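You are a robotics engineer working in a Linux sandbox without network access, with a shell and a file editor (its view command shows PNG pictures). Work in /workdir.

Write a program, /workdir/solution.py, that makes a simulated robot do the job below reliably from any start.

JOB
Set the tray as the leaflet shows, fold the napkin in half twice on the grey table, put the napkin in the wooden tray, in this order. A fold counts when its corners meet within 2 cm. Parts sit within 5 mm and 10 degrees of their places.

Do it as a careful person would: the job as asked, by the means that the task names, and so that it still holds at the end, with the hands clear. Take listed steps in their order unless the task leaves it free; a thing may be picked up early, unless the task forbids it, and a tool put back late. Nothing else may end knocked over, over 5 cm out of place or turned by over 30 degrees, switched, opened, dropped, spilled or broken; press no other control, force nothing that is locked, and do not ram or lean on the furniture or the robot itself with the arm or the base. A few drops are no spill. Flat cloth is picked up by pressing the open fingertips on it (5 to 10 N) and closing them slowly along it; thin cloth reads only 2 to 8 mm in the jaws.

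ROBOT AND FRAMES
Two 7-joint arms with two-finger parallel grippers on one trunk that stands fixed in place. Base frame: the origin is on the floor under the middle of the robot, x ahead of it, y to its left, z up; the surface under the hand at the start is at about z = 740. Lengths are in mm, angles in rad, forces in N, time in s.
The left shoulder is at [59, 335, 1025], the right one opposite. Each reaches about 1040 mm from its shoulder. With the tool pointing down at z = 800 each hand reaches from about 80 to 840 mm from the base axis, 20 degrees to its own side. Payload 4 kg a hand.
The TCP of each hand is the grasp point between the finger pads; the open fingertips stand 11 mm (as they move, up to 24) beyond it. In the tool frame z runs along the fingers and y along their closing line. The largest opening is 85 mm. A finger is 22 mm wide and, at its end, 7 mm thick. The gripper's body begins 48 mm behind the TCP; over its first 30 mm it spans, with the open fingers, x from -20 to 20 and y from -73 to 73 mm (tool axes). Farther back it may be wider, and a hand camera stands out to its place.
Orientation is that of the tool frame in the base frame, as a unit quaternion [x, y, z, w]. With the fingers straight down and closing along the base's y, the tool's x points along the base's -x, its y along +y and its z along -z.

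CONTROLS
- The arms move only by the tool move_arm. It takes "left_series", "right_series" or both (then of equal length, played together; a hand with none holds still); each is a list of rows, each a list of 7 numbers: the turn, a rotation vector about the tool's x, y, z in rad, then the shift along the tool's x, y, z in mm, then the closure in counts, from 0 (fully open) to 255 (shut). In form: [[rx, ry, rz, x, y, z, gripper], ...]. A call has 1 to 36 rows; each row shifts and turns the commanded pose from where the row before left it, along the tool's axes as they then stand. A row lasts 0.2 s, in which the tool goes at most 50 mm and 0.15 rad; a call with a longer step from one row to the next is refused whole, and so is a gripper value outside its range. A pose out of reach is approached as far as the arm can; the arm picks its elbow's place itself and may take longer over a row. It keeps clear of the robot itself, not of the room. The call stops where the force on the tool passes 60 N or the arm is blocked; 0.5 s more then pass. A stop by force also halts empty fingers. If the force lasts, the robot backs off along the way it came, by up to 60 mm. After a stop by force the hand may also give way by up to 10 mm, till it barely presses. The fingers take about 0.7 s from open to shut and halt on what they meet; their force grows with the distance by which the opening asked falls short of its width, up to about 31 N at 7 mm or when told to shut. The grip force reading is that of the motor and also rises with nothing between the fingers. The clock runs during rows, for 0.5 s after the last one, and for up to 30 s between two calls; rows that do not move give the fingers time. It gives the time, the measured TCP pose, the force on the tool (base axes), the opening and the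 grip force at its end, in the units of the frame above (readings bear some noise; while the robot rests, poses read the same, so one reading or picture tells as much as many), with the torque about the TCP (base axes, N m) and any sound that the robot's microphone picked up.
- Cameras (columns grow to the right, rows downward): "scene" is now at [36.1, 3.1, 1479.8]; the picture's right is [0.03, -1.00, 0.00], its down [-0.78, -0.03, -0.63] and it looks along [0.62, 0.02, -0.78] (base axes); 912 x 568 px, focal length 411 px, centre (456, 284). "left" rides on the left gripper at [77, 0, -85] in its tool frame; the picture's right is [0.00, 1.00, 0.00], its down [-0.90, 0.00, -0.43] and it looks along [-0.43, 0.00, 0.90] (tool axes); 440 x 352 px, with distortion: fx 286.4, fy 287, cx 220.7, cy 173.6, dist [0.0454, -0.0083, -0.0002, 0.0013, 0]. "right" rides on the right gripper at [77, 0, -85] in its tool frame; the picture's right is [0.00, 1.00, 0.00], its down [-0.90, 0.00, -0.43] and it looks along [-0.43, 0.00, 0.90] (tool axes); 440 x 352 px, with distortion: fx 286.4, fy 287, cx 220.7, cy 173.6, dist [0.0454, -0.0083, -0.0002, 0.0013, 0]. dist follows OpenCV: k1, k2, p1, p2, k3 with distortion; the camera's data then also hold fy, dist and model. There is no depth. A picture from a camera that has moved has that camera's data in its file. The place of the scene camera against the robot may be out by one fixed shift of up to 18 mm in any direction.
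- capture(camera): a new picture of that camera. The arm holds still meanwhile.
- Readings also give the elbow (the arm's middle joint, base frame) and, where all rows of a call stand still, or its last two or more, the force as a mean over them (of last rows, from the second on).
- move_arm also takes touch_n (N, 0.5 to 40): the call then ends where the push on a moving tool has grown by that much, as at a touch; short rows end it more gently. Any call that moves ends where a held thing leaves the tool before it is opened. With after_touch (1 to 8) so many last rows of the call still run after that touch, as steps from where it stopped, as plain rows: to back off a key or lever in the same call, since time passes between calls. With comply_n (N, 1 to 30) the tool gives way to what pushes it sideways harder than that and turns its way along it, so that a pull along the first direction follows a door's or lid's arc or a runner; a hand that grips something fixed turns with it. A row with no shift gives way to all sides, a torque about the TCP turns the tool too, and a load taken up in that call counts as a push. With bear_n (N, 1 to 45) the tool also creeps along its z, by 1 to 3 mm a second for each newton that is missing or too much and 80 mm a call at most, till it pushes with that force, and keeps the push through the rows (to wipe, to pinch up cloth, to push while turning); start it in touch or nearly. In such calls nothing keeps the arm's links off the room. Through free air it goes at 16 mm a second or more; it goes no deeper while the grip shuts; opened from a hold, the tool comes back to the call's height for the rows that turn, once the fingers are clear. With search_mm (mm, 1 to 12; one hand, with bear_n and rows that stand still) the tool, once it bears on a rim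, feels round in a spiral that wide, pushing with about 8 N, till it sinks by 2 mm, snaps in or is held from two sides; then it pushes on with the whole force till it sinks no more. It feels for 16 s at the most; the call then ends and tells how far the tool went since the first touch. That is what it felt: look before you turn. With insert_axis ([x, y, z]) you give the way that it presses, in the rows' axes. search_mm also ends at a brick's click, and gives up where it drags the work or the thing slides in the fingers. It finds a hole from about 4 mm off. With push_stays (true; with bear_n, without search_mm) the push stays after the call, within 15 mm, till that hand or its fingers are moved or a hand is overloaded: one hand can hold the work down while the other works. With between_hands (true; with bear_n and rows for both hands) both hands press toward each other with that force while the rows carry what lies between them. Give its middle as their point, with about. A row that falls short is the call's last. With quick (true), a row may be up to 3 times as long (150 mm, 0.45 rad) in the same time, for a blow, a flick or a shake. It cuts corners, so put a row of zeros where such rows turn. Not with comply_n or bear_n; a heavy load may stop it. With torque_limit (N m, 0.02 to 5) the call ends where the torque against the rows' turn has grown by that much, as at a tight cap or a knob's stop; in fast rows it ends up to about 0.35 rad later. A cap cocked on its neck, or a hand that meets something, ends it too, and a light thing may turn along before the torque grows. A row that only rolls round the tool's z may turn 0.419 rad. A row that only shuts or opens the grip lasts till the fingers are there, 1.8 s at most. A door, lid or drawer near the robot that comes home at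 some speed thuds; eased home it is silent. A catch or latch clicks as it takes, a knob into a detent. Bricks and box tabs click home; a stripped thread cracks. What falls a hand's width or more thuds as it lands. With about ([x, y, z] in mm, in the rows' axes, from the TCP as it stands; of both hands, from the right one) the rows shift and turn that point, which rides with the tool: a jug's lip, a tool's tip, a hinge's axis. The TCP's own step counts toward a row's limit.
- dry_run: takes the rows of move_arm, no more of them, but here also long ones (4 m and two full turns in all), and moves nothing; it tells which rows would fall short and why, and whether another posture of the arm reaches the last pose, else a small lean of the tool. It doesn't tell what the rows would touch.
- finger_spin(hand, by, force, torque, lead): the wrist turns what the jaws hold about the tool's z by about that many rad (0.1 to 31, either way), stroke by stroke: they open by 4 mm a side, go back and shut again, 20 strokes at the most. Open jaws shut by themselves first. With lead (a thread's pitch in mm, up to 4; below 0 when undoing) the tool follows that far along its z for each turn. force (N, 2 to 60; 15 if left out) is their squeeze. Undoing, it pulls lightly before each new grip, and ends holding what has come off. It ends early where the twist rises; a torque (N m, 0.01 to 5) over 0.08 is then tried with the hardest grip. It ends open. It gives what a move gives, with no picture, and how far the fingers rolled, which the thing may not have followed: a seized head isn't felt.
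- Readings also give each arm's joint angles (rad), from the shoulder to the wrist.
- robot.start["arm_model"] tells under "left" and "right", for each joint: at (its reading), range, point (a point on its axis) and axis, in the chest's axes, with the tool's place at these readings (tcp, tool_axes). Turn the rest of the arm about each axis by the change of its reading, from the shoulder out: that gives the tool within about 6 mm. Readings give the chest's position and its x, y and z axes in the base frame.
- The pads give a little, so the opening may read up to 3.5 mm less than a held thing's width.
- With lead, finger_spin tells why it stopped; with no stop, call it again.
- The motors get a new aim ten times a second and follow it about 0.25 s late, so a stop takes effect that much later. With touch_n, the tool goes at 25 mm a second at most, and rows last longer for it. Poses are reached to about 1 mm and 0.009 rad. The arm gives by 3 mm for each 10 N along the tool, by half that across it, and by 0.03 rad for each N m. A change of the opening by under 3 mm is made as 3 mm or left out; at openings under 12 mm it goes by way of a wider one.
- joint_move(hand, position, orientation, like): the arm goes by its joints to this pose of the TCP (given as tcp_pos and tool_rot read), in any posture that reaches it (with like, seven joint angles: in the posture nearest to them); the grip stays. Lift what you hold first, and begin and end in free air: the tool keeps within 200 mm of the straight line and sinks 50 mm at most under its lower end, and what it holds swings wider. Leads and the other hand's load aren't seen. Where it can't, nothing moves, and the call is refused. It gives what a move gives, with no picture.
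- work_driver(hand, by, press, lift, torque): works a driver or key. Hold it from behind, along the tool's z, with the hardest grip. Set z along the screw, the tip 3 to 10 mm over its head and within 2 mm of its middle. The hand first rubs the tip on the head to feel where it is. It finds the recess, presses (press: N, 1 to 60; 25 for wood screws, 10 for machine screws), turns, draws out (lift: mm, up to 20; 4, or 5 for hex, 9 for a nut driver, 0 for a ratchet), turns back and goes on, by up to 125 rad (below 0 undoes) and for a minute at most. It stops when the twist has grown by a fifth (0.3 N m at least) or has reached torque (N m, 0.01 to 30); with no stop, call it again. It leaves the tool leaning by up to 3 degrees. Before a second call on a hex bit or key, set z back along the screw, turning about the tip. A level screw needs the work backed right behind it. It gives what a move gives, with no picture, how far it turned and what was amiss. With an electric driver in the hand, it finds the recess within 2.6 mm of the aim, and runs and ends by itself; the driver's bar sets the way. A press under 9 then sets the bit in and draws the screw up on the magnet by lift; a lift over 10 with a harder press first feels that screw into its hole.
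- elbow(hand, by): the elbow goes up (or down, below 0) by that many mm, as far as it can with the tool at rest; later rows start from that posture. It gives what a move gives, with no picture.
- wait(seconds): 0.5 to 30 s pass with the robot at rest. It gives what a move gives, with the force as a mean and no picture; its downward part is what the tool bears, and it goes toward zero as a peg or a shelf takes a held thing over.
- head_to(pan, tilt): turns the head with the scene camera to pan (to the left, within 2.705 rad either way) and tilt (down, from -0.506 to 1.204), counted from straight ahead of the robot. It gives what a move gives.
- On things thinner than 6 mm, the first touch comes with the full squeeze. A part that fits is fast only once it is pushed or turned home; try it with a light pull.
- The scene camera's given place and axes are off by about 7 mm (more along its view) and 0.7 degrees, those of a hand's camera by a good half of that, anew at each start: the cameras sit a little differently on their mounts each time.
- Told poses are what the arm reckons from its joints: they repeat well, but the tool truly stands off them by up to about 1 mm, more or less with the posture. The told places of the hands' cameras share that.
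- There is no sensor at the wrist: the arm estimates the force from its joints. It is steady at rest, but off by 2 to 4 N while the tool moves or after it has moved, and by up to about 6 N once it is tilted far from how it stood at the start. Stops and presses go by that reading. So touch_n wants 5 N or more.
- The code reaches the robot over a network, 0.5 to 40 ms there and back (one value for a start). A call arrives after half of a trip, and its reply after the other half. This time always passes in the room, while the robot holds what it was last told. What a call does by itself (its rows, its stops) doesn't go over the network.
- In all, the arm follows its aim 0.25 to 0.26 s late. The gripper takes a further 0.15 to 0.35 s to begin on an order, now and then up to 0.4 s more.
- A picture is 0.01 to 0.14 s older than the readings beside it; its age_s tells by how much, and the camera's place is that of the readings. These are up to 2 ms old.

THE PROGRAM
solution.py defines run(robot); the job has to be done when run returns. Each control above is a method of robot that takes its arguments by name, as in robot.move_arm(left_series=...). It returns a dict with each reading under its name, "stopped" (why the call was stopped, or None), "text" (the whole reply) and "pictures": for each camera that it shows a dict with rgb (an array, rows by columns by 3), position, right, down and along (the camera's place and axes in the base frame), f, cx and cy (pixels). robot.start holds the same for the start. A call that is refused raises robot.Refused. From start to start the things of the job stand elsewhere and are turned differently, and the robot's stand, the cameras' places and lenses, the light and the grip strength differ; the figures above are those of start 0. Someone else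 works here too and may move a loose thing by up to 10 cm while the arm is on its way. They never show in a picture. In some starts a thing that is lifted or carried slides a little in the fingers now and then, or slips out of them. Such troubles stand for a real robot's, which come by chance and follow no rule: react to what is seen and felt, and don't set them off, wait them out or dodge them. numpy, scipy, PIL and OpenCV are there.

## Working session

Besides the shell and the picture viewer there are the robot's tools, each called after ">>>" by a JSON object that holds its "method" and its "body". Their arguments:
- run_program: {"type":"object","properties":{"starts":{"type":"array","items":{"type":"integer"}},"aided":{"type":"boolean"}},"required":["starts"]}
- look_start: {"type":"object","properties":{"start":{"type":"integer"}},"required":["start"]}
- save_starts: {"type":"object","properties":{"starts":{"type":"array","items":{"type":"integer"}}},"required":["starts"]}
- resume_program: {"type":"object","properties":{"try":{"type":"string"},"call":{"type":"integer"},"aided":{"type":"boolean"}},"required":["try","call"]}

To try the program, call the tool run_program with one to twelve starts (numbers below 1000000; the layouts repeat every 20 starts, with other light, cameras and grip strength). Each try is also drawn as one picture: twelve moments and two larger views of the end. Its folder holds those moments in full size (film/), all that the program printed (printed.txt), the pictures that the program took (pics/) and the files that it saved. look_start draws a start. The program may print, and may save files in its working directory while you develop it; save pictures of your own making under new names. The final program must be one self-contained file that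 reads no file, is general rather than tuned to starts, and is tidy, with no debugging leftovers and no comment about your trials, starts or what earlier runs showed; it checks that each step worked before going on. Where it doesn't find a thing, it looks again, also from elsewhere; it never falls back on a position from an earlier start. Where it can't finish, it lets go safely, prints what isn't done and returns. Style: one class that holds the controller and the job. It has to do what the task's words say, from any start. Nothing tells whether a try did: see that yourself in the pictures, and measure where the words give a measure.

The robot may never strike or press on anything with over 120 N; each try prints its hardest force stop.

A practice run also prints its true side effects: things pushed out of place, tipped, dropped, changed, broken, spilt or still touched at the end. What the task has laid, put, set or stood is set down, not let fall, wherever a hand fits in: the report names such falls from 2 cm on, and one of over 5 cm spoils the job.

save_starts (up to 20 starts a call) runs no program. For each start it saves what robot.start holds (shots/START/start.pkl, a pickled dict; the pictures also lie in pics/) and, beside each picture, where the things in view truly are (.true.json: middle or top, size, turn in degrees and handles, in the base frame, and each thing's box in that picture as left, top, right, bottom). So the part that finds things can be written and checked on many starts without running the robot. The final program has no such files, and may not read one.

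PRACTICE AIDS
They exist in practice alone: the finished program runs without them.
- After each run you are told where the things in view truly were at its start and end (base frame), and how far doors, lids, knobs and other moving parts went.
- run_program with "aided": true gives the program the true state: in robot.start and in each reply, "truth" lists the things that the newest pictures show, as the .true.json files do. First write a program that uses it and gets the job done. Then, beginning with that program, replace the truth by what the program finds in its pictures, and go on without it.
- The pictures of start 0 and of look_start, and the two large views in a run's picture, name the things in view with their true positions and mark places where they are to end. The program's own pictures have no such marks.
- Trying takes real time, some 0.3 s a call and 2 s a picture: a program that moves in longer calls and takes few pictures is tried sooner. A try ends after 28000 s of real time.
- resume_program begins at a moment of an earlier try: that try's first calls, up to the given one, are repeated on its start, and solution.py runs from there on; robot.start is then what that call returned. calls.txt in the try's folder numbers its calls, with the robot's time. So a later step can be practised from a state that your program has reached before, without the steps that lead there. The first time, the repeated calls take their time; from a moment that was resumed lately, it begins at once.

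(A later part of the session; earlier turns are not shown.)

>>> {"method": "run_program", "body": {"starts": [230,250,270,265,253,260,229,262,254,224,231,226], "aided": true}}

```text
start 230: the program ran to its end; ended at 303 s after 120 calls; force stops 0; side effects: none; picture: runs/076_start230/film.png
truly, at the start (base frame, mm): breakfast tray middle [565.0, -252.0, 751.0], turned -87.0 degrees; egg cup middle [305.0, -129.0, 758.0], turned 85.0 degrees; boiled egg middle [323.0, 38.0, 772.0], turned 117.0 degrees; egg cup middle [389.0, -147.0, 758.0], turned 82.0 degrees; boiled egg middle [357.0, -28.0, 772.0], turned 117.0 degrees; egg spoon middle [323.0, -211.0, 748.0], turned -97.0 degrees; egg spoon middle [324.0, -263.0, 748.0], turned -89.0 degrees; salt pot middle [266.0, -346.0, 768.0], turned 148.0 degrees; pepper pot middle [339.0, -336.0, 768.0], turned -153.0 degrees; mustard pot middle [394.0, -398.0, 757.0], turned 138.0 degrees; mustard lid middle [491.0, 25.0, 754.0], turned -176.0 degrees; napkin middle [532.0, 280.0, 740.0], its own corners [[361.0, 422.0, 741.0], [390.0, 121.0, 741.0], [693.0, 144.0, 741.0], [664.0, 445.0, 741.0]], 100% lying open; grey table top [597.0, 34.0, 740.0], turned 90.0 degrees; wooden tray top [561.0, -172.0, 748.0], turned -87.0 degrees; pulp holder middle [340.0, 5.0, 749.0], turned 117.0 degrees; breakfast leaflet middle [830.0, -83.0, 873.0], turned -91.0 degrees
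truly, at the end (base frame, mm): breakfast tray middle [565.0, -252.0, 751.0], turned -87.0 degrees; egg cup middle [305.0, -129.0, 758.0], turned 85.0 degrees; boiled egg middle [570.0, -314.0, 780.0], turned 63.0 degrees; egg cup middle [389.0, -147.0, 758.0], turned 82.0 degrees; boiled egg middle [357.0, -28.0, 772.0], turned 117.0 degrees; egg spoon middle [323.0, -211.0, 748.0], turned -97.0 degrees; egg spoon middle [324.0, -263.0, 748.0], turned -89.0 degrees; salt pot middle [266.0, -346.0, 768.0], turned 148.0 degrees; pepper pot middle [339.0, -336.0, 768.0], turned -153.0 degrees; mustard pot middle [394.0, -398.0, 757.0], turned 138.0 degrees; mustard lid middle [575.0, -386.0, 772.0], turned 138.0 degrees; napkin middle [289.0, 222.0, 742.0], its own corners [[220.0, 150.0, 733.0], [219.0, 155.0, 731.0], [220.0, 144.0, 731.0], [224.0, 149.0, 732.0]], 27% lying open; grey table top [597.0, 34.0, 740.0], turned 90.0 degrees; wooden tray top [561.0, -172.0, 748.0], turned -87.0 degrees; breakfast leaflet middle [830.0, -83.0, 873.0], turned -91.0 degrees

start 250: the program ran to its end; ended at 362 s after 148 calls; force stops 0; side effects: none; picture: runs/076_start250/film.png
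truly, at the start (base frame, mm): breakfast tray middle [565.0, -252.0, 751.0], turned -87.0 degrees; egg cup middle [305.0, -129.0, 758.0], turned 85.0 degrees; boiled egg middle [323.0, 37.0, 772.0], turned 117.0 degrees; egg cup middle [389.0, -147.0, 758.0], turned 82.0 degrees; boiled egg middle [357.0, -28.0, 772.0], turned 117.0 degrees; egg spoon middle [323.0, -211.0, 748.0], turned -97.0 degrees; egg spoon middle [323.0, -263.0, 748.0], turned -89.0 degrees; salt pot middle [266.0, -346.0, 768.0], turned 148.0 degrees; pepper pot middle [339.0, -336.0, 768.0], turned -153.0 degrees; mustard pot middle [394.0, -398.0, 757.0], turned 138.0 degrees; mustard lid middle [491.0, 25.0, 754.0], turned -176.0 degrees; napkin middle [532.0, 280.0, 740.0], its own corners [[361.0, 422.0, 741.0], [390.0, 121.0, 741.0], [693.0, 143.0, 741.0], [664.0, 444.0, 741.0]], 100% lying open; grey table top [597.0, 33.0, 740.0], turned 90.0 degrees; wooden tray top [561.0, -172.0, 748.0], turned -87.0 degrees; pulp holder middle [340.0, 5.0, 749.0], turned 117.0 degrees; breakfast leaflet middle [830.0, -84.0, 873.0], turned -91.0 degrees
truly, at the end (base frame, mm): breakfast tray middle [565.0, -252.0, 751.0], turned -87.0 degrees; egg cup middle [305.0, -129.0, 758.0], turned 85.0 degrees; boiled egg middle [571.0, -314.0, 780.0], turned 63.0 degrees; egg cup middle [389.0, -147.0, 758.0], turned 82.0 degrees; boiled egg middle [357.0, -28.0, 772.0], turned 117.0 degrees; egg spoon middle [323.0, -211.0, 748.0], turned -97.0 degrees; egg spoon middle [323.0, -263.0, 748.0], turned -89.0 degrees; salt pot middle [266.0, -346.0, 768.0], turned 148.0 degrees; pepper pot middle [339.0, -336.0, 768.0], turned -153.0 degrees; mustard pot middle [394.0, -398.0, 757.0], turned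 138.0 degrees; mustard lid middle [574.0, -386.0, 772.0], turned 142.0 degrees; napkin middle [291.0, 223.0, 743.0], its own corners [[218.0, 151.0, 737.0], [215.0, 158.0, 741.0], [219.0, 159.0, 733.0], [222.0, 167.0, 733.0]], 26% lying open; grey table top [597.0, 33.0, 740.0], turned 90.0 degrees; wooden tray top [561.0, -172.0, 748.0], turned -87.0 degrees; breakfast leaflet middle [830.0, -84.0, 873.0], turned -91.0 degrees

start 270: the program ran to its end; ended at 352 s after 148 calls; force stops 0; side effects: none; picture: runs/076_start270/film.png
truly, at the start (base frame, mm): breakfast tray middle [565.0, -252.0, 751.0], turned -87.0 degrees; egg cup middle [305.0, -129.0, 758.0], turned 85.0 degrees; boiled egg middle [323.0, 38.0, 772.0], turned 117.0 degrees; egg cup middle [389.0, -147.0, 758.0], turned 82.0 degrees; boiled egg middle [357.0, -28.0, 772.0], turned 117.0 degrees; egg spoon middle [323.0, -211.0, 748.0], turned -97.0 degrees; egg spoon middle [324.0, -263.0, 748.0], turned -89.0 degrees; salt pot middle [266.0, -346.0, 768.0], turned 148.0 degrees; pepper pot middle [339.0, -336.0, 768.0], turned -153.0 degrees; mustard pot middle [394.0, -398.0, 757.0], turned 138.0 degrees; mustard lid middle [491.0, 25.0, 754.0], turned -176.0 degrees; napkin middle [532.0, 280.0, 740.0], its own corners [[361.0, 422.0, 741.0], [390.0, 121.0, 741.0], [693.0, 144.0, 741.0], [664.0, 445.0, 741.0]], 100% lying open; grey table top [597.0, 34.0, 740.0], turned 90.0 degrees; wooden tray top [561.0, -172.0, 748.0], turned -87.0 degrees; pulp holder middle [340.0, 5.0, 749.0], turned 117.0 degrees; breakfast leaflet middle [830.0, -83.0, 873.0], turned -91.0 degrees
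truly, at the end (base frame, mm): breakfast tray middle [565.0, -252.0, 751.0], turned -87.0 degrees; egg cup middle [305.0, -129.0, 758.0], turned 85.0 degrees; boiled egg middle [570.0, -313.0, 780.0], turned 62.0 degrees; egg cup middle [389.0, -147.0, 758.0], turned 82.0 degrees; boiled egg middle [357.0, -28.0, 772.0], turned 117.0 degrees; egg spoon middle [323.0, -211.0, 748.0], turned -97.0 degrees; egg spoon middle [324.0, -263.0, 748.0], turned -89.0 degrees; salt pot middle [266.0, -346.0, 768.0], turned 148.0 degrees; pepper pot middle [339.0, -336.0, 768.0], turned -153.0 degrees; mustard pot middle [394.0, -398.0, 757.0], turned 138.0 degrees; mustard lid middle [574.0, -386.0, 772.0], turned 138.0 degrees; napkin middle [290.0, 218.0, 743.0], its own corners [[218.0, 152.0, 737.0], [222.0, 138.0, 736.0], [219.0, 144.0, 733.0], [224.0, 148.0, 734.0]], 28% lying open; grey table top [597.0, 34.0, 740.0], turned 90.0 degrees; wooden tray top [561.0, -172.0, 748.0], turned -87.0 degrees; breakfast leaflet middle [830.0, -83.0, 873.0], turned -91.0 degrees

start 265: the program ran to its end; ended at 370 s after 154 calls; force stops 0; side effects: none; picture: runs/076_start265/film.png
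truly, at the start (base frame, mm): breakfast tray middle [644.0, -90.0, 751.0], turned 87.0 degrees; egg cup middle [410.0, -52.0, 758.0], turned 84.0 degrees; boiled egg middle [449.0, 97.0, 772.0], turned 69.0 degrees; egg cup middle [481.0, -53.0, 758.0], turned 90.0 degrees; boiled egg middle [412.0, 276.0, 768.0], turned -155.0 degrees; egg spoon middle [445.0, -116.0, 748.0], turned -92.0 degrees; egg spoon middle [436.0, -166.0, 748.0], turned -96.0 degrees; salt pot middle [449.0, -222.0, 768.0], turned 5.0 degrees; pepper pot middle [387.0, -270.0, 768.0], turned -178.0 degrees; mustard pot middle [452.0, -294.0, 757.0], turned -106.0 degrees; mustard lid middle [411.0, 201.0, 754.0], turned -10.0 degrees; napkin middle [635.0, 379.0, 740.0], its own corners [[460.0, 516.0, 741.0], [497.0, 216.0, 741.0], [799.0, 247.0, 741.0], [763.0, 547.0, 741.0]], 100% lying open; grey table top [697.0, 134.0, 740.0], turned 90.0 degrees; wooden tray top [640.0, -170.0, 748.0], turned 87.0 degrees; pulp holder middle [436.0, 63.0, 749.0], turned 69.0 degrees
truly, at the end (base frame, mm): breakfast tray middle [644.0, -90.0, 751.0], turned 87.0 degrees; egg cup middle [410.0, -52.0, 758.0], turned 84.0 degrees; boiled egg middle [719.0, -31.0, 780.0], turned 21.0 degrees; egg cup middle [481.0, -53.0, 758.0], turned 90.0 degrees; boiled egg middle [647.0, -28.0, 780.0], turned 144.0 degrees; egg spoon middle [445.0, -116.0, 748.0], turned -92.0 degrees; egg spoon middle [436.0, -166.0, 748.0], turned -96.0 degrees; salt pot middle [449.0, -222.0, 768.0], turned 5.0 degrees; pepper pot middle [387.0, -270.0, 768.0], turned -178.0 degrees; mustard pot middle [452.0, -294.0, 757.0], turned -106.0 degrees; mustard lid middle [654.0, 43.0, 772.0], turned -66.0 degrees; napkin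 middle [392.0, 257.0, 744.0], its own corners [[321.0, 188.0, 734.0], [319.0, 200.0, 737.0], [319.0, 188.0, 732.0], [326.0, 192.0, 734.0]], 26% lying open; grey table top [697.0, 134.0, 740.0], turned 90.0 degrees; wooden tray top [640.0, -170.0, 748.0], turned 87.0 degrees

start 253: the program ran to its end; ended at 291 s after 110 calls; force stops 0; side effects: none; picture: runs/076_start253/film.png
truly, at the start (base frame, mm): breakfast tray middle [659.0, -137.0, 751.0], turned -92.0 degrees; egg cup middle [403.0, -153.0, 758.0], turned 93.0 degrees; boiled egg middle [409.0, 40.0, 772.0], turned 85.0 degrees; egg cup middle [490.0, -140.0, 758.0], turned 89.0 degrees; boiled egg middle [403.0, -33.0, 772.0], turned 85.0 degrees; egg spoon middle [460.0, -214.0, 748.0], turned -100.0 degrees; egg spoon middle [458.0, -293.0, 748.0], turned -97.0 degrees; salt pot middle [453.0, -369.0, 768.0], turned -73.0 degrees; pepper pot middle [386.0, -405.0, 768.0], turned -19.0 degrees; mustard pot middle [603.0, -385.0, 757.0], turned -42.0 degrees; mustard lid middle [401.0, 203.0, 754.0], turned -108.0 degrees; napkin middle [605.0, 246.0, 740.0], its own corners [[455.0, 410.0, 741.0], [442.0, 108.0, 741.0], [745.0, 89.0, 741.0], [758.0, 391.0, 741.0]], 100% lying open; grey table top [697.0, 34.0, 740.0], turned 90.0 degrees; wooden tray top [661.0, -57.0, 748.0], turned -92.0 degrees; pulp holder middle [406.0, 3.0, 749.0], turned 85.0 degrees
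truly, at the end (base frame, mm): breakfast tray middle [659.0, -137.0, 751.0], turned -92.0 degrees; egg cup middle [403.0, -153.0, 758.0], turned 93.0 degrees; boiled egg middle [659.0, -200.0, 780.0], turned 39.0 degrees; egg cup middle [490.0, -140.0, 758.0], turned 89.0 degrees; boiled egg middle [403.0, -33.0, 772.0], turned 85.0 degrees; egg spoon middle [460.0, -214.0, 748.0], turned -100.0 degrees; egg spoon middle [458.0, -293.0, 748.0], turned -97.0 degrees; salt pot middle [453.0, -369.0, 768.0], turned -73.0 degrees; pepper pot middle [386.0, -405.0, 768.0], turned -19.0 degrees; mustard pot middle [603.0, -385.0, 757.0], turned -42.0 degrees; mustard lid middle [657.0, -273.0, 772.0], turned -165.0 degrees; napkin middle [392.0, 220.0, 743.0], its own corners [[323.0, 147.0, 736.0], [321.0, 153.0, 734.0], [322.0, 140.0, 735.0], [326.0, 145.0, 735.0]], 28% lying open; grey table top [697.0, 34.0, 740.0], turned 90.0 degrees; wooden tray top [661.0, -57.0, 748.0], turned -92.0 degrees; breakfast leaflet middle [920.0, -189.0, 873.0], turned -92.0 degrees

start 260: the program ran to its end; ended at 307 s after 123 calls; force stops 0; side effects: none; picture: runs/076_start260/film.png
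truly, at the start (base frame, mm): breakfast tray middle [717.0, -252.0, 751.0], turned 100.0 degrees; egg cup middle [463.0, -141.0, 758.0], turned 90.0 degrees; boiled egg middle [499.0, 12.0, 772.0], turned 90.0 degrees; egg cup middle [531.0, -154.0, 758.0], turned 90.0 degrees; boiled egg middle [499.0, -62.0, 772.0], turned 90.0 degrees; egg spoon middle [493.0, -227.0, 748.0], turned -84.0 degrees; egg spoon middle [472.0, -289.0, 748.0], turned 102.0 degrees; salt pot middle [469.0, -373.0, 768.0], turned -24.0 degrees; pepper pot middle [415.0, -359.0, 768.0], turned 13.0 degrees; mustard pot middle [536.0, -371.0, 757.0], turned -4.0 degrees; mustard lid middle [480.0, 159.0, 754.0], turned 70.0 degrees; napkin middle [710.0, 268.0, 740.0], its own corners [[528.0, 395.0, 741.0], [582.0, 97.0, 741.0], [882.0, 146.0, 741.0], [828.0, 443.0, 741.0]], 100% lying open; grey table top [747.0, 34.0, 740.0], turned 90.0 degrees; wooden tray top [731.0, -331.0, 748.0], turned 100.0 degrees; pulp holder middle [499.0, -25.0, 749.0], turned 90.0 degrees
truly, at the end (base frame, mm): breakfast tray middle [717.0, -252.0, 751.0], turned 100.0 degrees; egg cup middle [463.0, -141.0, 758.0], turned 90.0 degrees; boiled egg middle [776.0, -180.0, 780.0], turned 51.0 degrees; egg cup middle [531.0, -154.0, 758.0], turned 90.0 degrees; boiled egg middle [499.0, -62.0, 772.0], turned 90.0 degrees; egg spoon middle [493.0, -227.0, 748.0], turned -84.0 degrees; egg spoon middle [472.0, -289.0, 748.0], turned 102.0 degrees; salt pot middle [469.0, -373.0, 768.0], turned -24.0 degrees; pepper pot middle [415.0, -359.0, 768.0], turned 13.0 degrees; mustard pot middle [536.0, -371.0, 757.0], turned -4.0 degrees; mustard lid middle [694.0, -120.0, 772.0], turned 17.0 degrees; napkin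 middle [441.0, 214.0, 743.0], its own corners [[375.0, 135.0, 735.0], [369.0, 140.0, 734.0], [370.0, 146.0, 733.0], [374.0, 151.0, 734.0]], 26% lying open; grey table top [747.0, 34.0, 740.0], turned 90.0 degrees; wooden tray top [731.0, -331.0, 748.0], turned 100.0 degrees; breakfast leaflet middle [976.0, -166.0, 873.0], turned -90.0 degrees

start 229: the program ran to its end; ended at 306 s after 123 calls; force stops 0; side effects: none; picture: runs/076_start229/film.png
truly, at the start (base frame, mm): breakfast tray middle [732.0, -154.0, 751.0], turned -92.0 degrees; egg cup middle [449.0, -113.0, 758.0], turned -99.0 degrees; boiled egg middle [538.0, 18.0, 772.0], turned 93.0 degrees; egg cup middle [558.0, -134.0, 758.0], turned 99.0 degrees; boiled egg middle [543.0, -56.0, 772.0], turned 93.0 degrees; egg spoon middle [519.0, -205.0, 748.0], turned -99.0 degrees; egg spoon middle [494.0, -260.0, 748.0], turned -90.0 degrees; salt pot middle [466.0, -349.0, 768.0], turned -73.0 degrees; pepper pot middle [473.0, -405.0, 768.0], turned -174.0 degrees; mustard pot middle [570.0, -339.0, 757.0], turned -60.0 degrees; mustard lid middle [474.0, 97.0, 754.0], turned -102.0 degrees; napkin middle [697.0, 264.0, 740.0], its own corners [[605.0, 465.0, 741.0], [501.0, 181.0, 741.0], [784.0, 71.0, 741.0], [888.0, 355.0, 741.0]], 100% lying open; grey table top [747.0, 34.0, 740.0], turned 90.0 degrees; wooden tray top [735.0, -74.0, 748.0], turned -92.0 degrees; pulp holder middle [540.0, -19.0, 749.0], turned 93.0 degrees
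truly, at the end (base frame, mm): breakfast tray middle [732.0, -154.0, 751.0], turned -92.0 degrees; egg cup middle [449.0, -113.0, 758.0], turned -99.0 degrees; boiled egg middle [734.0, -216.0, 780.0], turned 57.0 degrees; egg cup middle [558.0, -134.0, 758.0], turned 99.0 degrees; boiled egg middle [543.0, -56.0, 772.0], turned 93.0 degrees; egg spoon middle [519.0, -205.0, 748.0], turned -99.0 degrees; egg spoon middle [494.0, -260.0, 748.0], turned -90.0 degrees; salt pot middle [466.0, -349.0, 768.0], turned -73.0 degrees; pepper pot middle [473.0, -405.0, 768.0], turned -174.0 degrees; mustard pot middle [570.0, -339.0, 757.0], turned -60.0 degrees; mustard lid middle [731.0, -288.0, 772.0], turned -148.0 degrees; napkin middle [444.0, 220.0, 742.0], its own corners [[368.0, 163.0, 734.0], [369.0, 148.0, 734.0], [373.0, 145.0, 735.0], [379.0, 149.0, 736.0]], 27% lying open; grey table top [747.0, 34.0, 740.0], turned 90.0 degrees; wooden tray top [735.0, -74.0, 748.0], turned -92.0 degrees; breakfast leaflet middle [977.0, -152.0, 873.0], turned -91.0 degrees

start 262: the program ran to its end; ended at 324 s after 127 calls; force stops 0; side effects: none; picture: runs/076_start262/film.png
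truly, at the start (base frame, mm): breakfast tray middle [723.0, -246.0, 751.0], turned 87.0 degrees; egg cup middle [459.0, -159.0, 758.0], turned 90.0 degrees; boiled egg middle [490.0, -4.0, 772.0], turned 68.0 degrees; egg cup middle [531.0, -153.0, 758.0], turned 90.0 degrees; boiled egg middle [662.0, 8.0, 768.0], turned 123.0 degrees; egg spoon middle [497.0, -217.0, 748.0], turned -89.0 degrees; egg spoon middle [479.0, -279.0, 748.0], turned -95.0 degrees; salt pot middle [550.0, -377.0, 768.0], turned 169.0 degrees; pepper pot middle [434.0, -357.0, 768.0], turned 46.0 degrees; mustard pot middle [491.0, -345.0, 757.0], turned 95.0 degrees; mustard lid middle [473.0, 147.0, 754.0], turned 60.0 degrees; napkin middle [712.0, 258.0, 740.0], its own corners [[587.0, 441.0, 741.0], [533.0, 143.0, 741.0], [830.0, 83.0, 741.0], [885.0, 381.0, 741.0]], 100% lying open; grey table top [747.0, 34.0, 740.0], turned 90.0 degrees; wooden tray top [719.0, -326.0, 748.0], turned 87.0 degrees; pulp holder middle [476.0, -38.0, 749.0], turned 68.0 degrees
truly, at the end (base frame, mm): breakfast tray middle [723.0, -246.0, 751.0], turned 87.0 degrees; egg cup middle [459.0, -159.0, 758.0], turned 90.0 degrees; boiled egg middle [800.0, -187.0, 780.0], turned 32.0 degrees; egg cup middle [531.0, -153.0, 758.0], turned 90.0 degrees; boiled egg middle [725.0, -183.0, 780.0], turned 94.0 degrees; egg spoon middle [497.0, -217.0, 748.0], turned -89.0 degrees; egg spoon middle [479.0, -279.0, 748.0], turned -95.0 degrees; salt pot middle [550.0, -377.0, 768.0], turned 169.0 degrees; pepper pot middle [434.0, -357.0, 768.0], turned 46.0 degrees; mustard pot middle [491.0, -345.0, 757.0], turned 95.0 degrees; mustard lid middle [732.0, -110.0, 772.0], turned 13.0 degrees; napkin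 middle [443.0, 226.0, 743.0], its own corners [[370.0, 145.0, 733.0], [372.0, 150.0, 734.0], [369.0, 162.0, 736.0], [373.0, 166.0, 736.0]], 27% lying open; grey table top [747.0, 34.0, 740.0], turned 90.0 degrees; wooden tray top [719.0, -326.0, 748.0], turned 87.0 degrees; breakfast leaflet middle [983.0, -125.0, 873.0], turned -89.0 degrees

start 254: the program ran to its end; ended at 328 s after 127 calls; force stops 0; side effects: none; picture: runs/076_start254/film.png
truly, at the start (base frame, mm): breakfast tray middle [710.0, -150.0, 751.0], turned -94.0 degrees; egg cup middle [421.0, -44.0, 758.0], turned 157.0 degrees; boiled egg middle [520.0, 32.0, 772.0], turned 84.0 degrees; egg cup middle [506.0, -146.0, 758.0], turned 106.0 degrees; boiled egg middle [513.0, -42.0, 772.0], turned 84.0 degrees; egg spoon middle [471.0, -210.0, 748.0], turned -97.0 degrees; egg spoon middle [495.0, -264.0, 748.0], turned -88.0 degrees; salt pot middle [434.0, -386.0, 768.0], turned 130.0 degrees; pepper pot middle [460.0, -316.0, 768.0], turned 122.0 degrees; mustard pot middle [520.0, -330.0, 757.0], turned 90.0 degrees; mustard lid middle [477.0, 215.0, 754.0], turned -40.0 degrees; napkin middle [686.0, 256.0, 740.0], its own corners [[531.0, 415.0, 741.0], [528.0, 113.0, 741.0], [832.0, 104.0, 741.0], [834.0, 406.0, 741.0]], 100% lying open; grey table top [747.0, 34.0, 740.0], turned 90.0 degrees; wooden tray top [716.0, -71.0, 748.0], turned -94.0 degrees; pulp holder middle [517.0, -5.0, 749.0], turned 84.0 degrees
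truly, at the end (base frame, mm): breakfast tray middle [710.0, -150.0, 751.0], turned -94.0 degrees; egg cup middle [421.0, -44.0, 758.0], turned 157.0 degrees; boiled egg middle [708.0, -212.0, 780.0], turned 45.0 degrees; egg cup middle [506.0, -146.0, 758.0], turned 106.0 degrees; boiled egg middle [513.0, -42.0, 772.0], turned 84.0 degrees; egg spoon middle [471.0, -210.0, 748.0], turned -97.0 degrees; egg spoon middle [495.0, -264.0, 748.0], turned -88.0 degrees; salt pot middle [434.0, -386.0, 768.0], turned 130.0 degrees; pepper pot middle [460.0, -316.0, 768.0], turned 122.0 degrees; mustard pot middle [520.0, -330.0, 757.0], turned 90.0 degrees; mustard lid middle [702.0, -285.0, 772.0], turned -102.0 degrees; napkin middle [440.0, 215.0, 743.0], its own corners [[370.0, 139.0, 733.0], [369.0, 143.0, 733.0], [371.0, 144.0, 733.0], [376.0, 149.0, 734.0]], 27% lying open; grey table top [747.0, 34.0, 740.0], turned 90.0 degrees; wooden tray top [716.0, -71.0, 748.0], turned -94.0 degrees; breakfast leaflet middle [975.0, -146.0, 873.0], turned -89.0 degrees

start 224: the program ran to its end; ended at 303 s after 117 calls; force stops 0; side effects: none; picture: runs/076_start224/film.png
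truly, at the start (base frame, mm): breakfast tray middle [572.0, -165.0, 751.0], turned -84.0 degrees; egg cup middle [310.0, -127.0, 758.0], turned 23.0 degrees; boiled egg middle [369.0, 46.0, 772.0], turned 89.0 degrees; egg cup middle [399.0, -145.0, 758.0], turned 91.0 degrees; boiled egg middle [289.0, 62.0, 768.0], turned -154.0 degrees; egg spoon middle [369.0, -223.0, 748.0], turned -90.0 degrees; egg spoon middle [355.0, -280.0, 748.0], turned -89.0 degrees; salt pot middle [351.0, -337.0, 768.0], turned 45.0 degrees; pepper pot middle [273.0, -414.0, 768.0], turned 68.0 degrees; mustard pot middle [371.0, -397.0, 757.0], turned 17.0 degrees; mustard lid middle [305.0, 192.0, 754.0], turned 4.0 degrees; napkin middle [570.0, 256.0, 740.0], its own corners [[405.0, 405.0, 741.0], [421.0, 103.0, 741.0], [725.0, 113.0, 741.0], [709.0, 415.0, 741.0]], 100% lying open; grey table top [597.0, 34.0, 740.0], turned 90.0 degrees; wooden tray top [564.0, -86.0, 748.0], turned -84.0 degrees; breakfast leaflet middle [828.0, -180.0, 873.0], turned -91.0 degrees; pulp holder middle [368.0, 9.0, 749.0], turned 89.0 degrees
truly, at the end (base frame, mm): breakfast tray middle [572.0, -165.0, 751.0], turned -84.0 degrees; egg cup middle [310.0, -127.0, 758.0], turned 23.0 degrees; boiled egg middle [583.0, -227.0, 780.0], turned 38.0 degrees; egg cup middle [399.0, -145.0, 758.0], turned 91.0 degrees; boiled egg middle [509.0, -234.0, 780.0], turned 146.0 degrees; egg spoon middle [369.0, -223.0, 748.0], turned -90.0 degrees; egg spoon middle [355.0, -280.0, 748.0], turned -89.0 degrees; salt pot middle [351.0, -337.0, 768.0], turned 45.0 degrees; pepper pot middle [273.0, -414.0, 768.0], turned 68.0 degrees; mustard pot middle [371.0, -397.0, 757.0], turned 17.0 degrees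; mustard lid middle [588.0, -299.0, 772.0], turned -69.0 degrees; napkin middle [290.0, 215.0, 743.0], its own corners [[221.0, 142.0, 737.0], [219.0, 141.0, 732.0], [220.0, 149.0, 733.0], [223.0, 154.0, 733.0]], 26% lying open; grey table top [597.0, 34.0, 740.0], turned 90.0 degrees; wooden tray top [564.0, -86.0, 748.0], turned -84.0 degrees; breakfast leaflet middle [828.0, -180.0, 873.0], turned -91.0 degrees

start 231: the program ran to its end; ended at 286 s after 113 calls; force stops 0; side effects: none; picture: runs/076_start231/film.png
truly, at the start (base frame, mm): breakfast tray middle [612.0, -140.0, 751.0], turned -97.0 degrees; egg cup middle [347.0, -126.0, 758.0], turned 89.0 degrees; boiled egg middle [404.0, 36.0, 772.0], turned 81.0 degrees; egg cup middle [426.0, -120.0, 758.0], turned 74.0 degrees; boiled egg middle [392.0, -37.0, 772.0], turned 81.0 degrees; egg spoon middle [368.0, -216.0, 748.0], turned -96.0 degrees; egg spoon middle [399.0, -262.0, 748.0], turned -92.0 degrees; salt pot middle [415.0, -379.0, 768.0], turned -39.0 degrees; pepper pot middle [329.0, -402.0, 768.0], turned 175.0 degrees; mustard pot middle [341.0, -324.0, 757.0], turned -32.0 degrees; mustard lid middle [350.0, 147.0, 754.0], turned -135.0 degrees; napkin middle [577.0, 242.0, 740.0], its own corners [[417.0, 396.0, 741.0], [424.0, 93.0, 741.0], [727.0, 94.0, 741.0], [721.0, 397.0, 741.0]], 100% lying open; grey table top [647.0, 34.0, 740.0], turned 90.0 degrees; wooden tray top [621.0, -60.0, 748.0], turned -97.0 degrees; pulp holder middle [398.0, 0.0, 749.0], turned 81.0 degrees; breakfast leaflet middle [870.0, -178.0, 873.0], turned -90.0 degrees
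truly, at the end (base frame, mm): breakfast tray middle [612.0, -140.0, 751.0], turned -97.0 degrees; egg cup middle [347.0, -126.0, 758.0], turned 89.0 degrees; boiled egg middle [609.0, -201.0, 780.0], turned 34.0 degrees; egg cup middle [426.0, -120.0, 758.0], turned 74.0 degrees; boiled egg middle [392.0, -37.0, 772.0], turned 81.0 degrees; egg spoon middle [368.0, -216.0, 748.0], turned -96.0 degrees; egg spoon middle [399.0, -262.0, 748.0], turned -92.0 degrees; salt pot middle [415.0, -379.0, 768.0], turned -39.0 degrees; pepper pot middle [329.0, -402.0, 768.0], turned 175.0 degrees; mustard pot middle [341.0, -324.0, 757.0], turned -32.0 degrees; mustard lid middle [599.0, -272.0, 772.0], turned 167.0 degrees; napkin middle [338.0, 215.0, 742.0], its own corners [[270.0, 138.0, 730.0], [270.0, 144.0, 729.0], [271.0, 143.0, 728.0], [274.0, 147.0, 730.0]], 27% lying open; grey table top [647.0, 34.0, 740.0], turned 90.0 degrees; wooden tray top [621.0, -60.0, 748.0], turned -97.0 degrees; breakfast leaflet middle [870.0, -178.0, 873.0], turned -90.0 degrees

start 226: the program ran to its end; ended at 302 s after 127 calls; force stops 0; side effects: none; picture: runs/076_start226/film.png
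truly, at the start (base frame, mm): breakfast tray middle [580.0, -93.0, 751.0], turned 93.0 degrees; egg cup middle [398.0, -15.0, 758.0], turned 114.0 degrees; boiled egg middle [313.0, 108.0, 772.0], turned 85.0 degrees; egg cup middle [374.0, -98.0, 758.0], turned 99.0 degrees; boiled egg middle [306.0, 34.0, 772.0], turned 85.0 degrees; egg spoon middle [320.0, -165.0, 748.0], turned -84.0 degrees; egg spoon middle [323.0, -381.0, 748.0], turned 171.0 degrees; salt pot middle [334.0, -277.0, 768.0], turned -170.0 degrees; pepper pot middle [419.0, -210.0, 768.0], turned -90.0 degrees; mustard pot middle [393.0, -312.0, 757.0], turned 60.0 degrees; mustard lid middle [308.0, 180.0, 754.0], turned -77.0 degrees; napkin middle [512.0, 347.0, 740.0], its own corners [[354.0, 503.0, 741.0], [357.0, 200.0, 741.0], [660.0, 198.0, 741.0], [657.0, 500.0, 741.0]], 100% lying open; grey table top [597.0, 84.0, 740.0], turned 90.0 degrees; wooden tray top [584.0, -173.0, 748.0], turned 93.0 degrees; pulp holder middle [309.0, 71.0, 749.0], turned 85.0 degrees; breakfast leaflet middle [827.0, -97.0, 873.0], turned -92.0 degrees
truly, at the end (base frame, mm): breakfast tray middle [580.0, -93.0, 751.0], turned 93.0 degrees; egg cup middle [398.0, -15.0, 758.0], turned 114.0 degrees; boiled egg middle [649.0, -25.0, 780.0], turned 24.0 degrees; egg cup middle [374.0, -98.0, 758.0], turned 99.0 degrees; boiled egg middle [306.0, 34.0, 772.0], turned 85.0 degrees; egg spoon middle [320.0, -165.0, 748.0], turned -84.0 degrees; egg spoon middle [323.0, -381.0, 748.0], turned 171.0 degrees; salt pot middle [334.0, -277.0, 768.0], turned -170.0 degrees; pepper pot middle [419.0, -210.0, 768.0], turned -90.0 degrees; mustard pot middle [393.0, -312.0, 757.0], turned 60.0 degrees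; mustard lid middle [573.0, 41.0, 772.0], turned -141.0 degrees; napkin middle [294.0, 272.0, 744.0], its own corners [[226.0, 208.0, 743.0], [232.0, 192.0, 739.0], [218.0, 200.0, 736.0], [223.0, 204.0, 736.0]], 27% lying open; grey table top [597.0, 84.0, 740.0], turned 90.0 degrees; wooden tray top [584.0, -173.0, 748.0], turned 93.0 degrees; breakfast leaflet middle [827.0, -97.0, 873.0], turned -92.0 degrees
```

```bash
cd /workdir; python3 tools/cy.py 076; grep -H -E "SHORT|stopped|False|NOT|CRASH|refused" runs/076*/log.txt | cut -c1-200; grep -h "K stroke" runs/076*/log.txt
```

```text
PAR -10 45 8
  076t224 -0.22 M12 a -8,  0 c -4 | M14 a-10,  2 c -2 tuck Lr 131 Ll 145 yaw -0.24  back Lr 131 Ll 148 yaw -0.16 
  076t226 -0.26 M16 a  0, -9 c 16 | M18 a -2, -8 c 18 tuck Lr 133 Ll 138 yaw -0.28  back Lr 146 Ll 157 yaw -0.23 
  076t250 0.11 M21 a -9,  2 c  2 | M17 a -9,  4 c  2 tuck Lr 131 Ll 155 yaw 0.12  back Lr 129 Ll 158 yaw 0.20 
  076t260 -0.24 M10 a -5,  0 c -4 | M16 a-11,  1 c  0 tuck Lr 134 Ll 140 yaw -0.30  back Lr 130 Ll 143 yaw -0.18 
  076t262 -0.06 M24 a-18,  1 c  0 | M21 a-16,  1 c  3 tuck Lr 137 Ll 152 yaw -0.14  back Lr 128 Ll 153 yaw 0.01 
  076t265 0.07 M13 a  5,  1 c  9 | M13 a  4,  2 c 10 tuck Lr 130 Ll 154 yaw 0.07  back Lr 144 Ll 157 yaw 0.07 
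  mean [15.9 -6.1 -0.9  3.2 16.4 -7.3  0.4  5.2] sd [5.1 7.2 3.9 7.  2.8 6.6 4.1 6.7]
PAR -24 45 8
  076t229 -0.44 M19 a  9,  7 c 16 | M19 a  9,  8 c 16 tuck Lr 154 Ll 118 yaw -0.75  back Lr 158 Ll 134 yaw -0.62 
  076t230 -0.16 M11 a  6,  3 c 19 | M11 a  6,  2 c 20 tuck Lr 140 Ll 148 yaw -0.21  back Lr 143 Ll 157 yaw -0.15 
  076t231 -0.31 M 6 a  0,  3 c  4 | M10 a -4,  3 c  6 tuck Lr 135 Ll 142 yaw -0.32  back Lr 137 Ll 148 yaw -0.26 
  076t253 -0.09 M13 a  8,  3 c 20 | M13 a  8,  2 c 22 tuck Lr 145 Ll 149 yaw -0.12  back Lr 146 Ll 163 yaw -0.05 
  076t254 -0.29 M 7 a -1,  4 c  0 | M12 a -5,  4 c  4 tuck Lr 132 Ll 146 yaw -0.29  back Lr 134 Ll 153 yaw -0.18 
  076t270 -0.15 M12 a  1,  0 c 15 | M15 a -1,  2 c 15 tuck Lr 130 Ll 145 yaw -0.11  back Lr 147 Ll 165 yaw -0.09 
  mean [11.6  3.7  3.1 12.3 13.2  2.   3.4 14.1] sd [4.2 4.1 2.1 7.4 2.9 5.6 2.1 6.8]
K stroke None [0.8, 0.4, -0.8] [-0.2, 0.4, 0.5]
K stroke None [0.8, 0.4, 1.3] [0.1, 1.3, 1.6]
K stroke None [3.2, 0.2, -1.8] [0.9, 1.4, -1.5]
K stroke None [1.1, -1.3, 1.2] [0.7, 0.9, -1.1]
K stroke None [0.8, 0.7, 0.5] [1.2, 1.9, -0.3]
K stroke None [10.0, -2.8, -1.6] [-5.7, 2.8, 0.2]
K stroke None [1.8, 0.4, 0.2] [-2.1, -0.8, 1.4]
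K stroke None [2.2, -0.4, -0.2] [3.6, -1.3, 0.4]
K stroke None [-0.3, 0.0, -0.3] [-0.8, 0.3, 0.1]
K stroke None [10.7, 0.4, 0.2] [-9.8, 1.3, -0.1]
K stroke None [0.5, -1.3, -1.0] [-0.5, 0.5, 0.5]
K stroke None [0.6, -0.6, -2.3] [-0.5, 0.1, 0.7]
```

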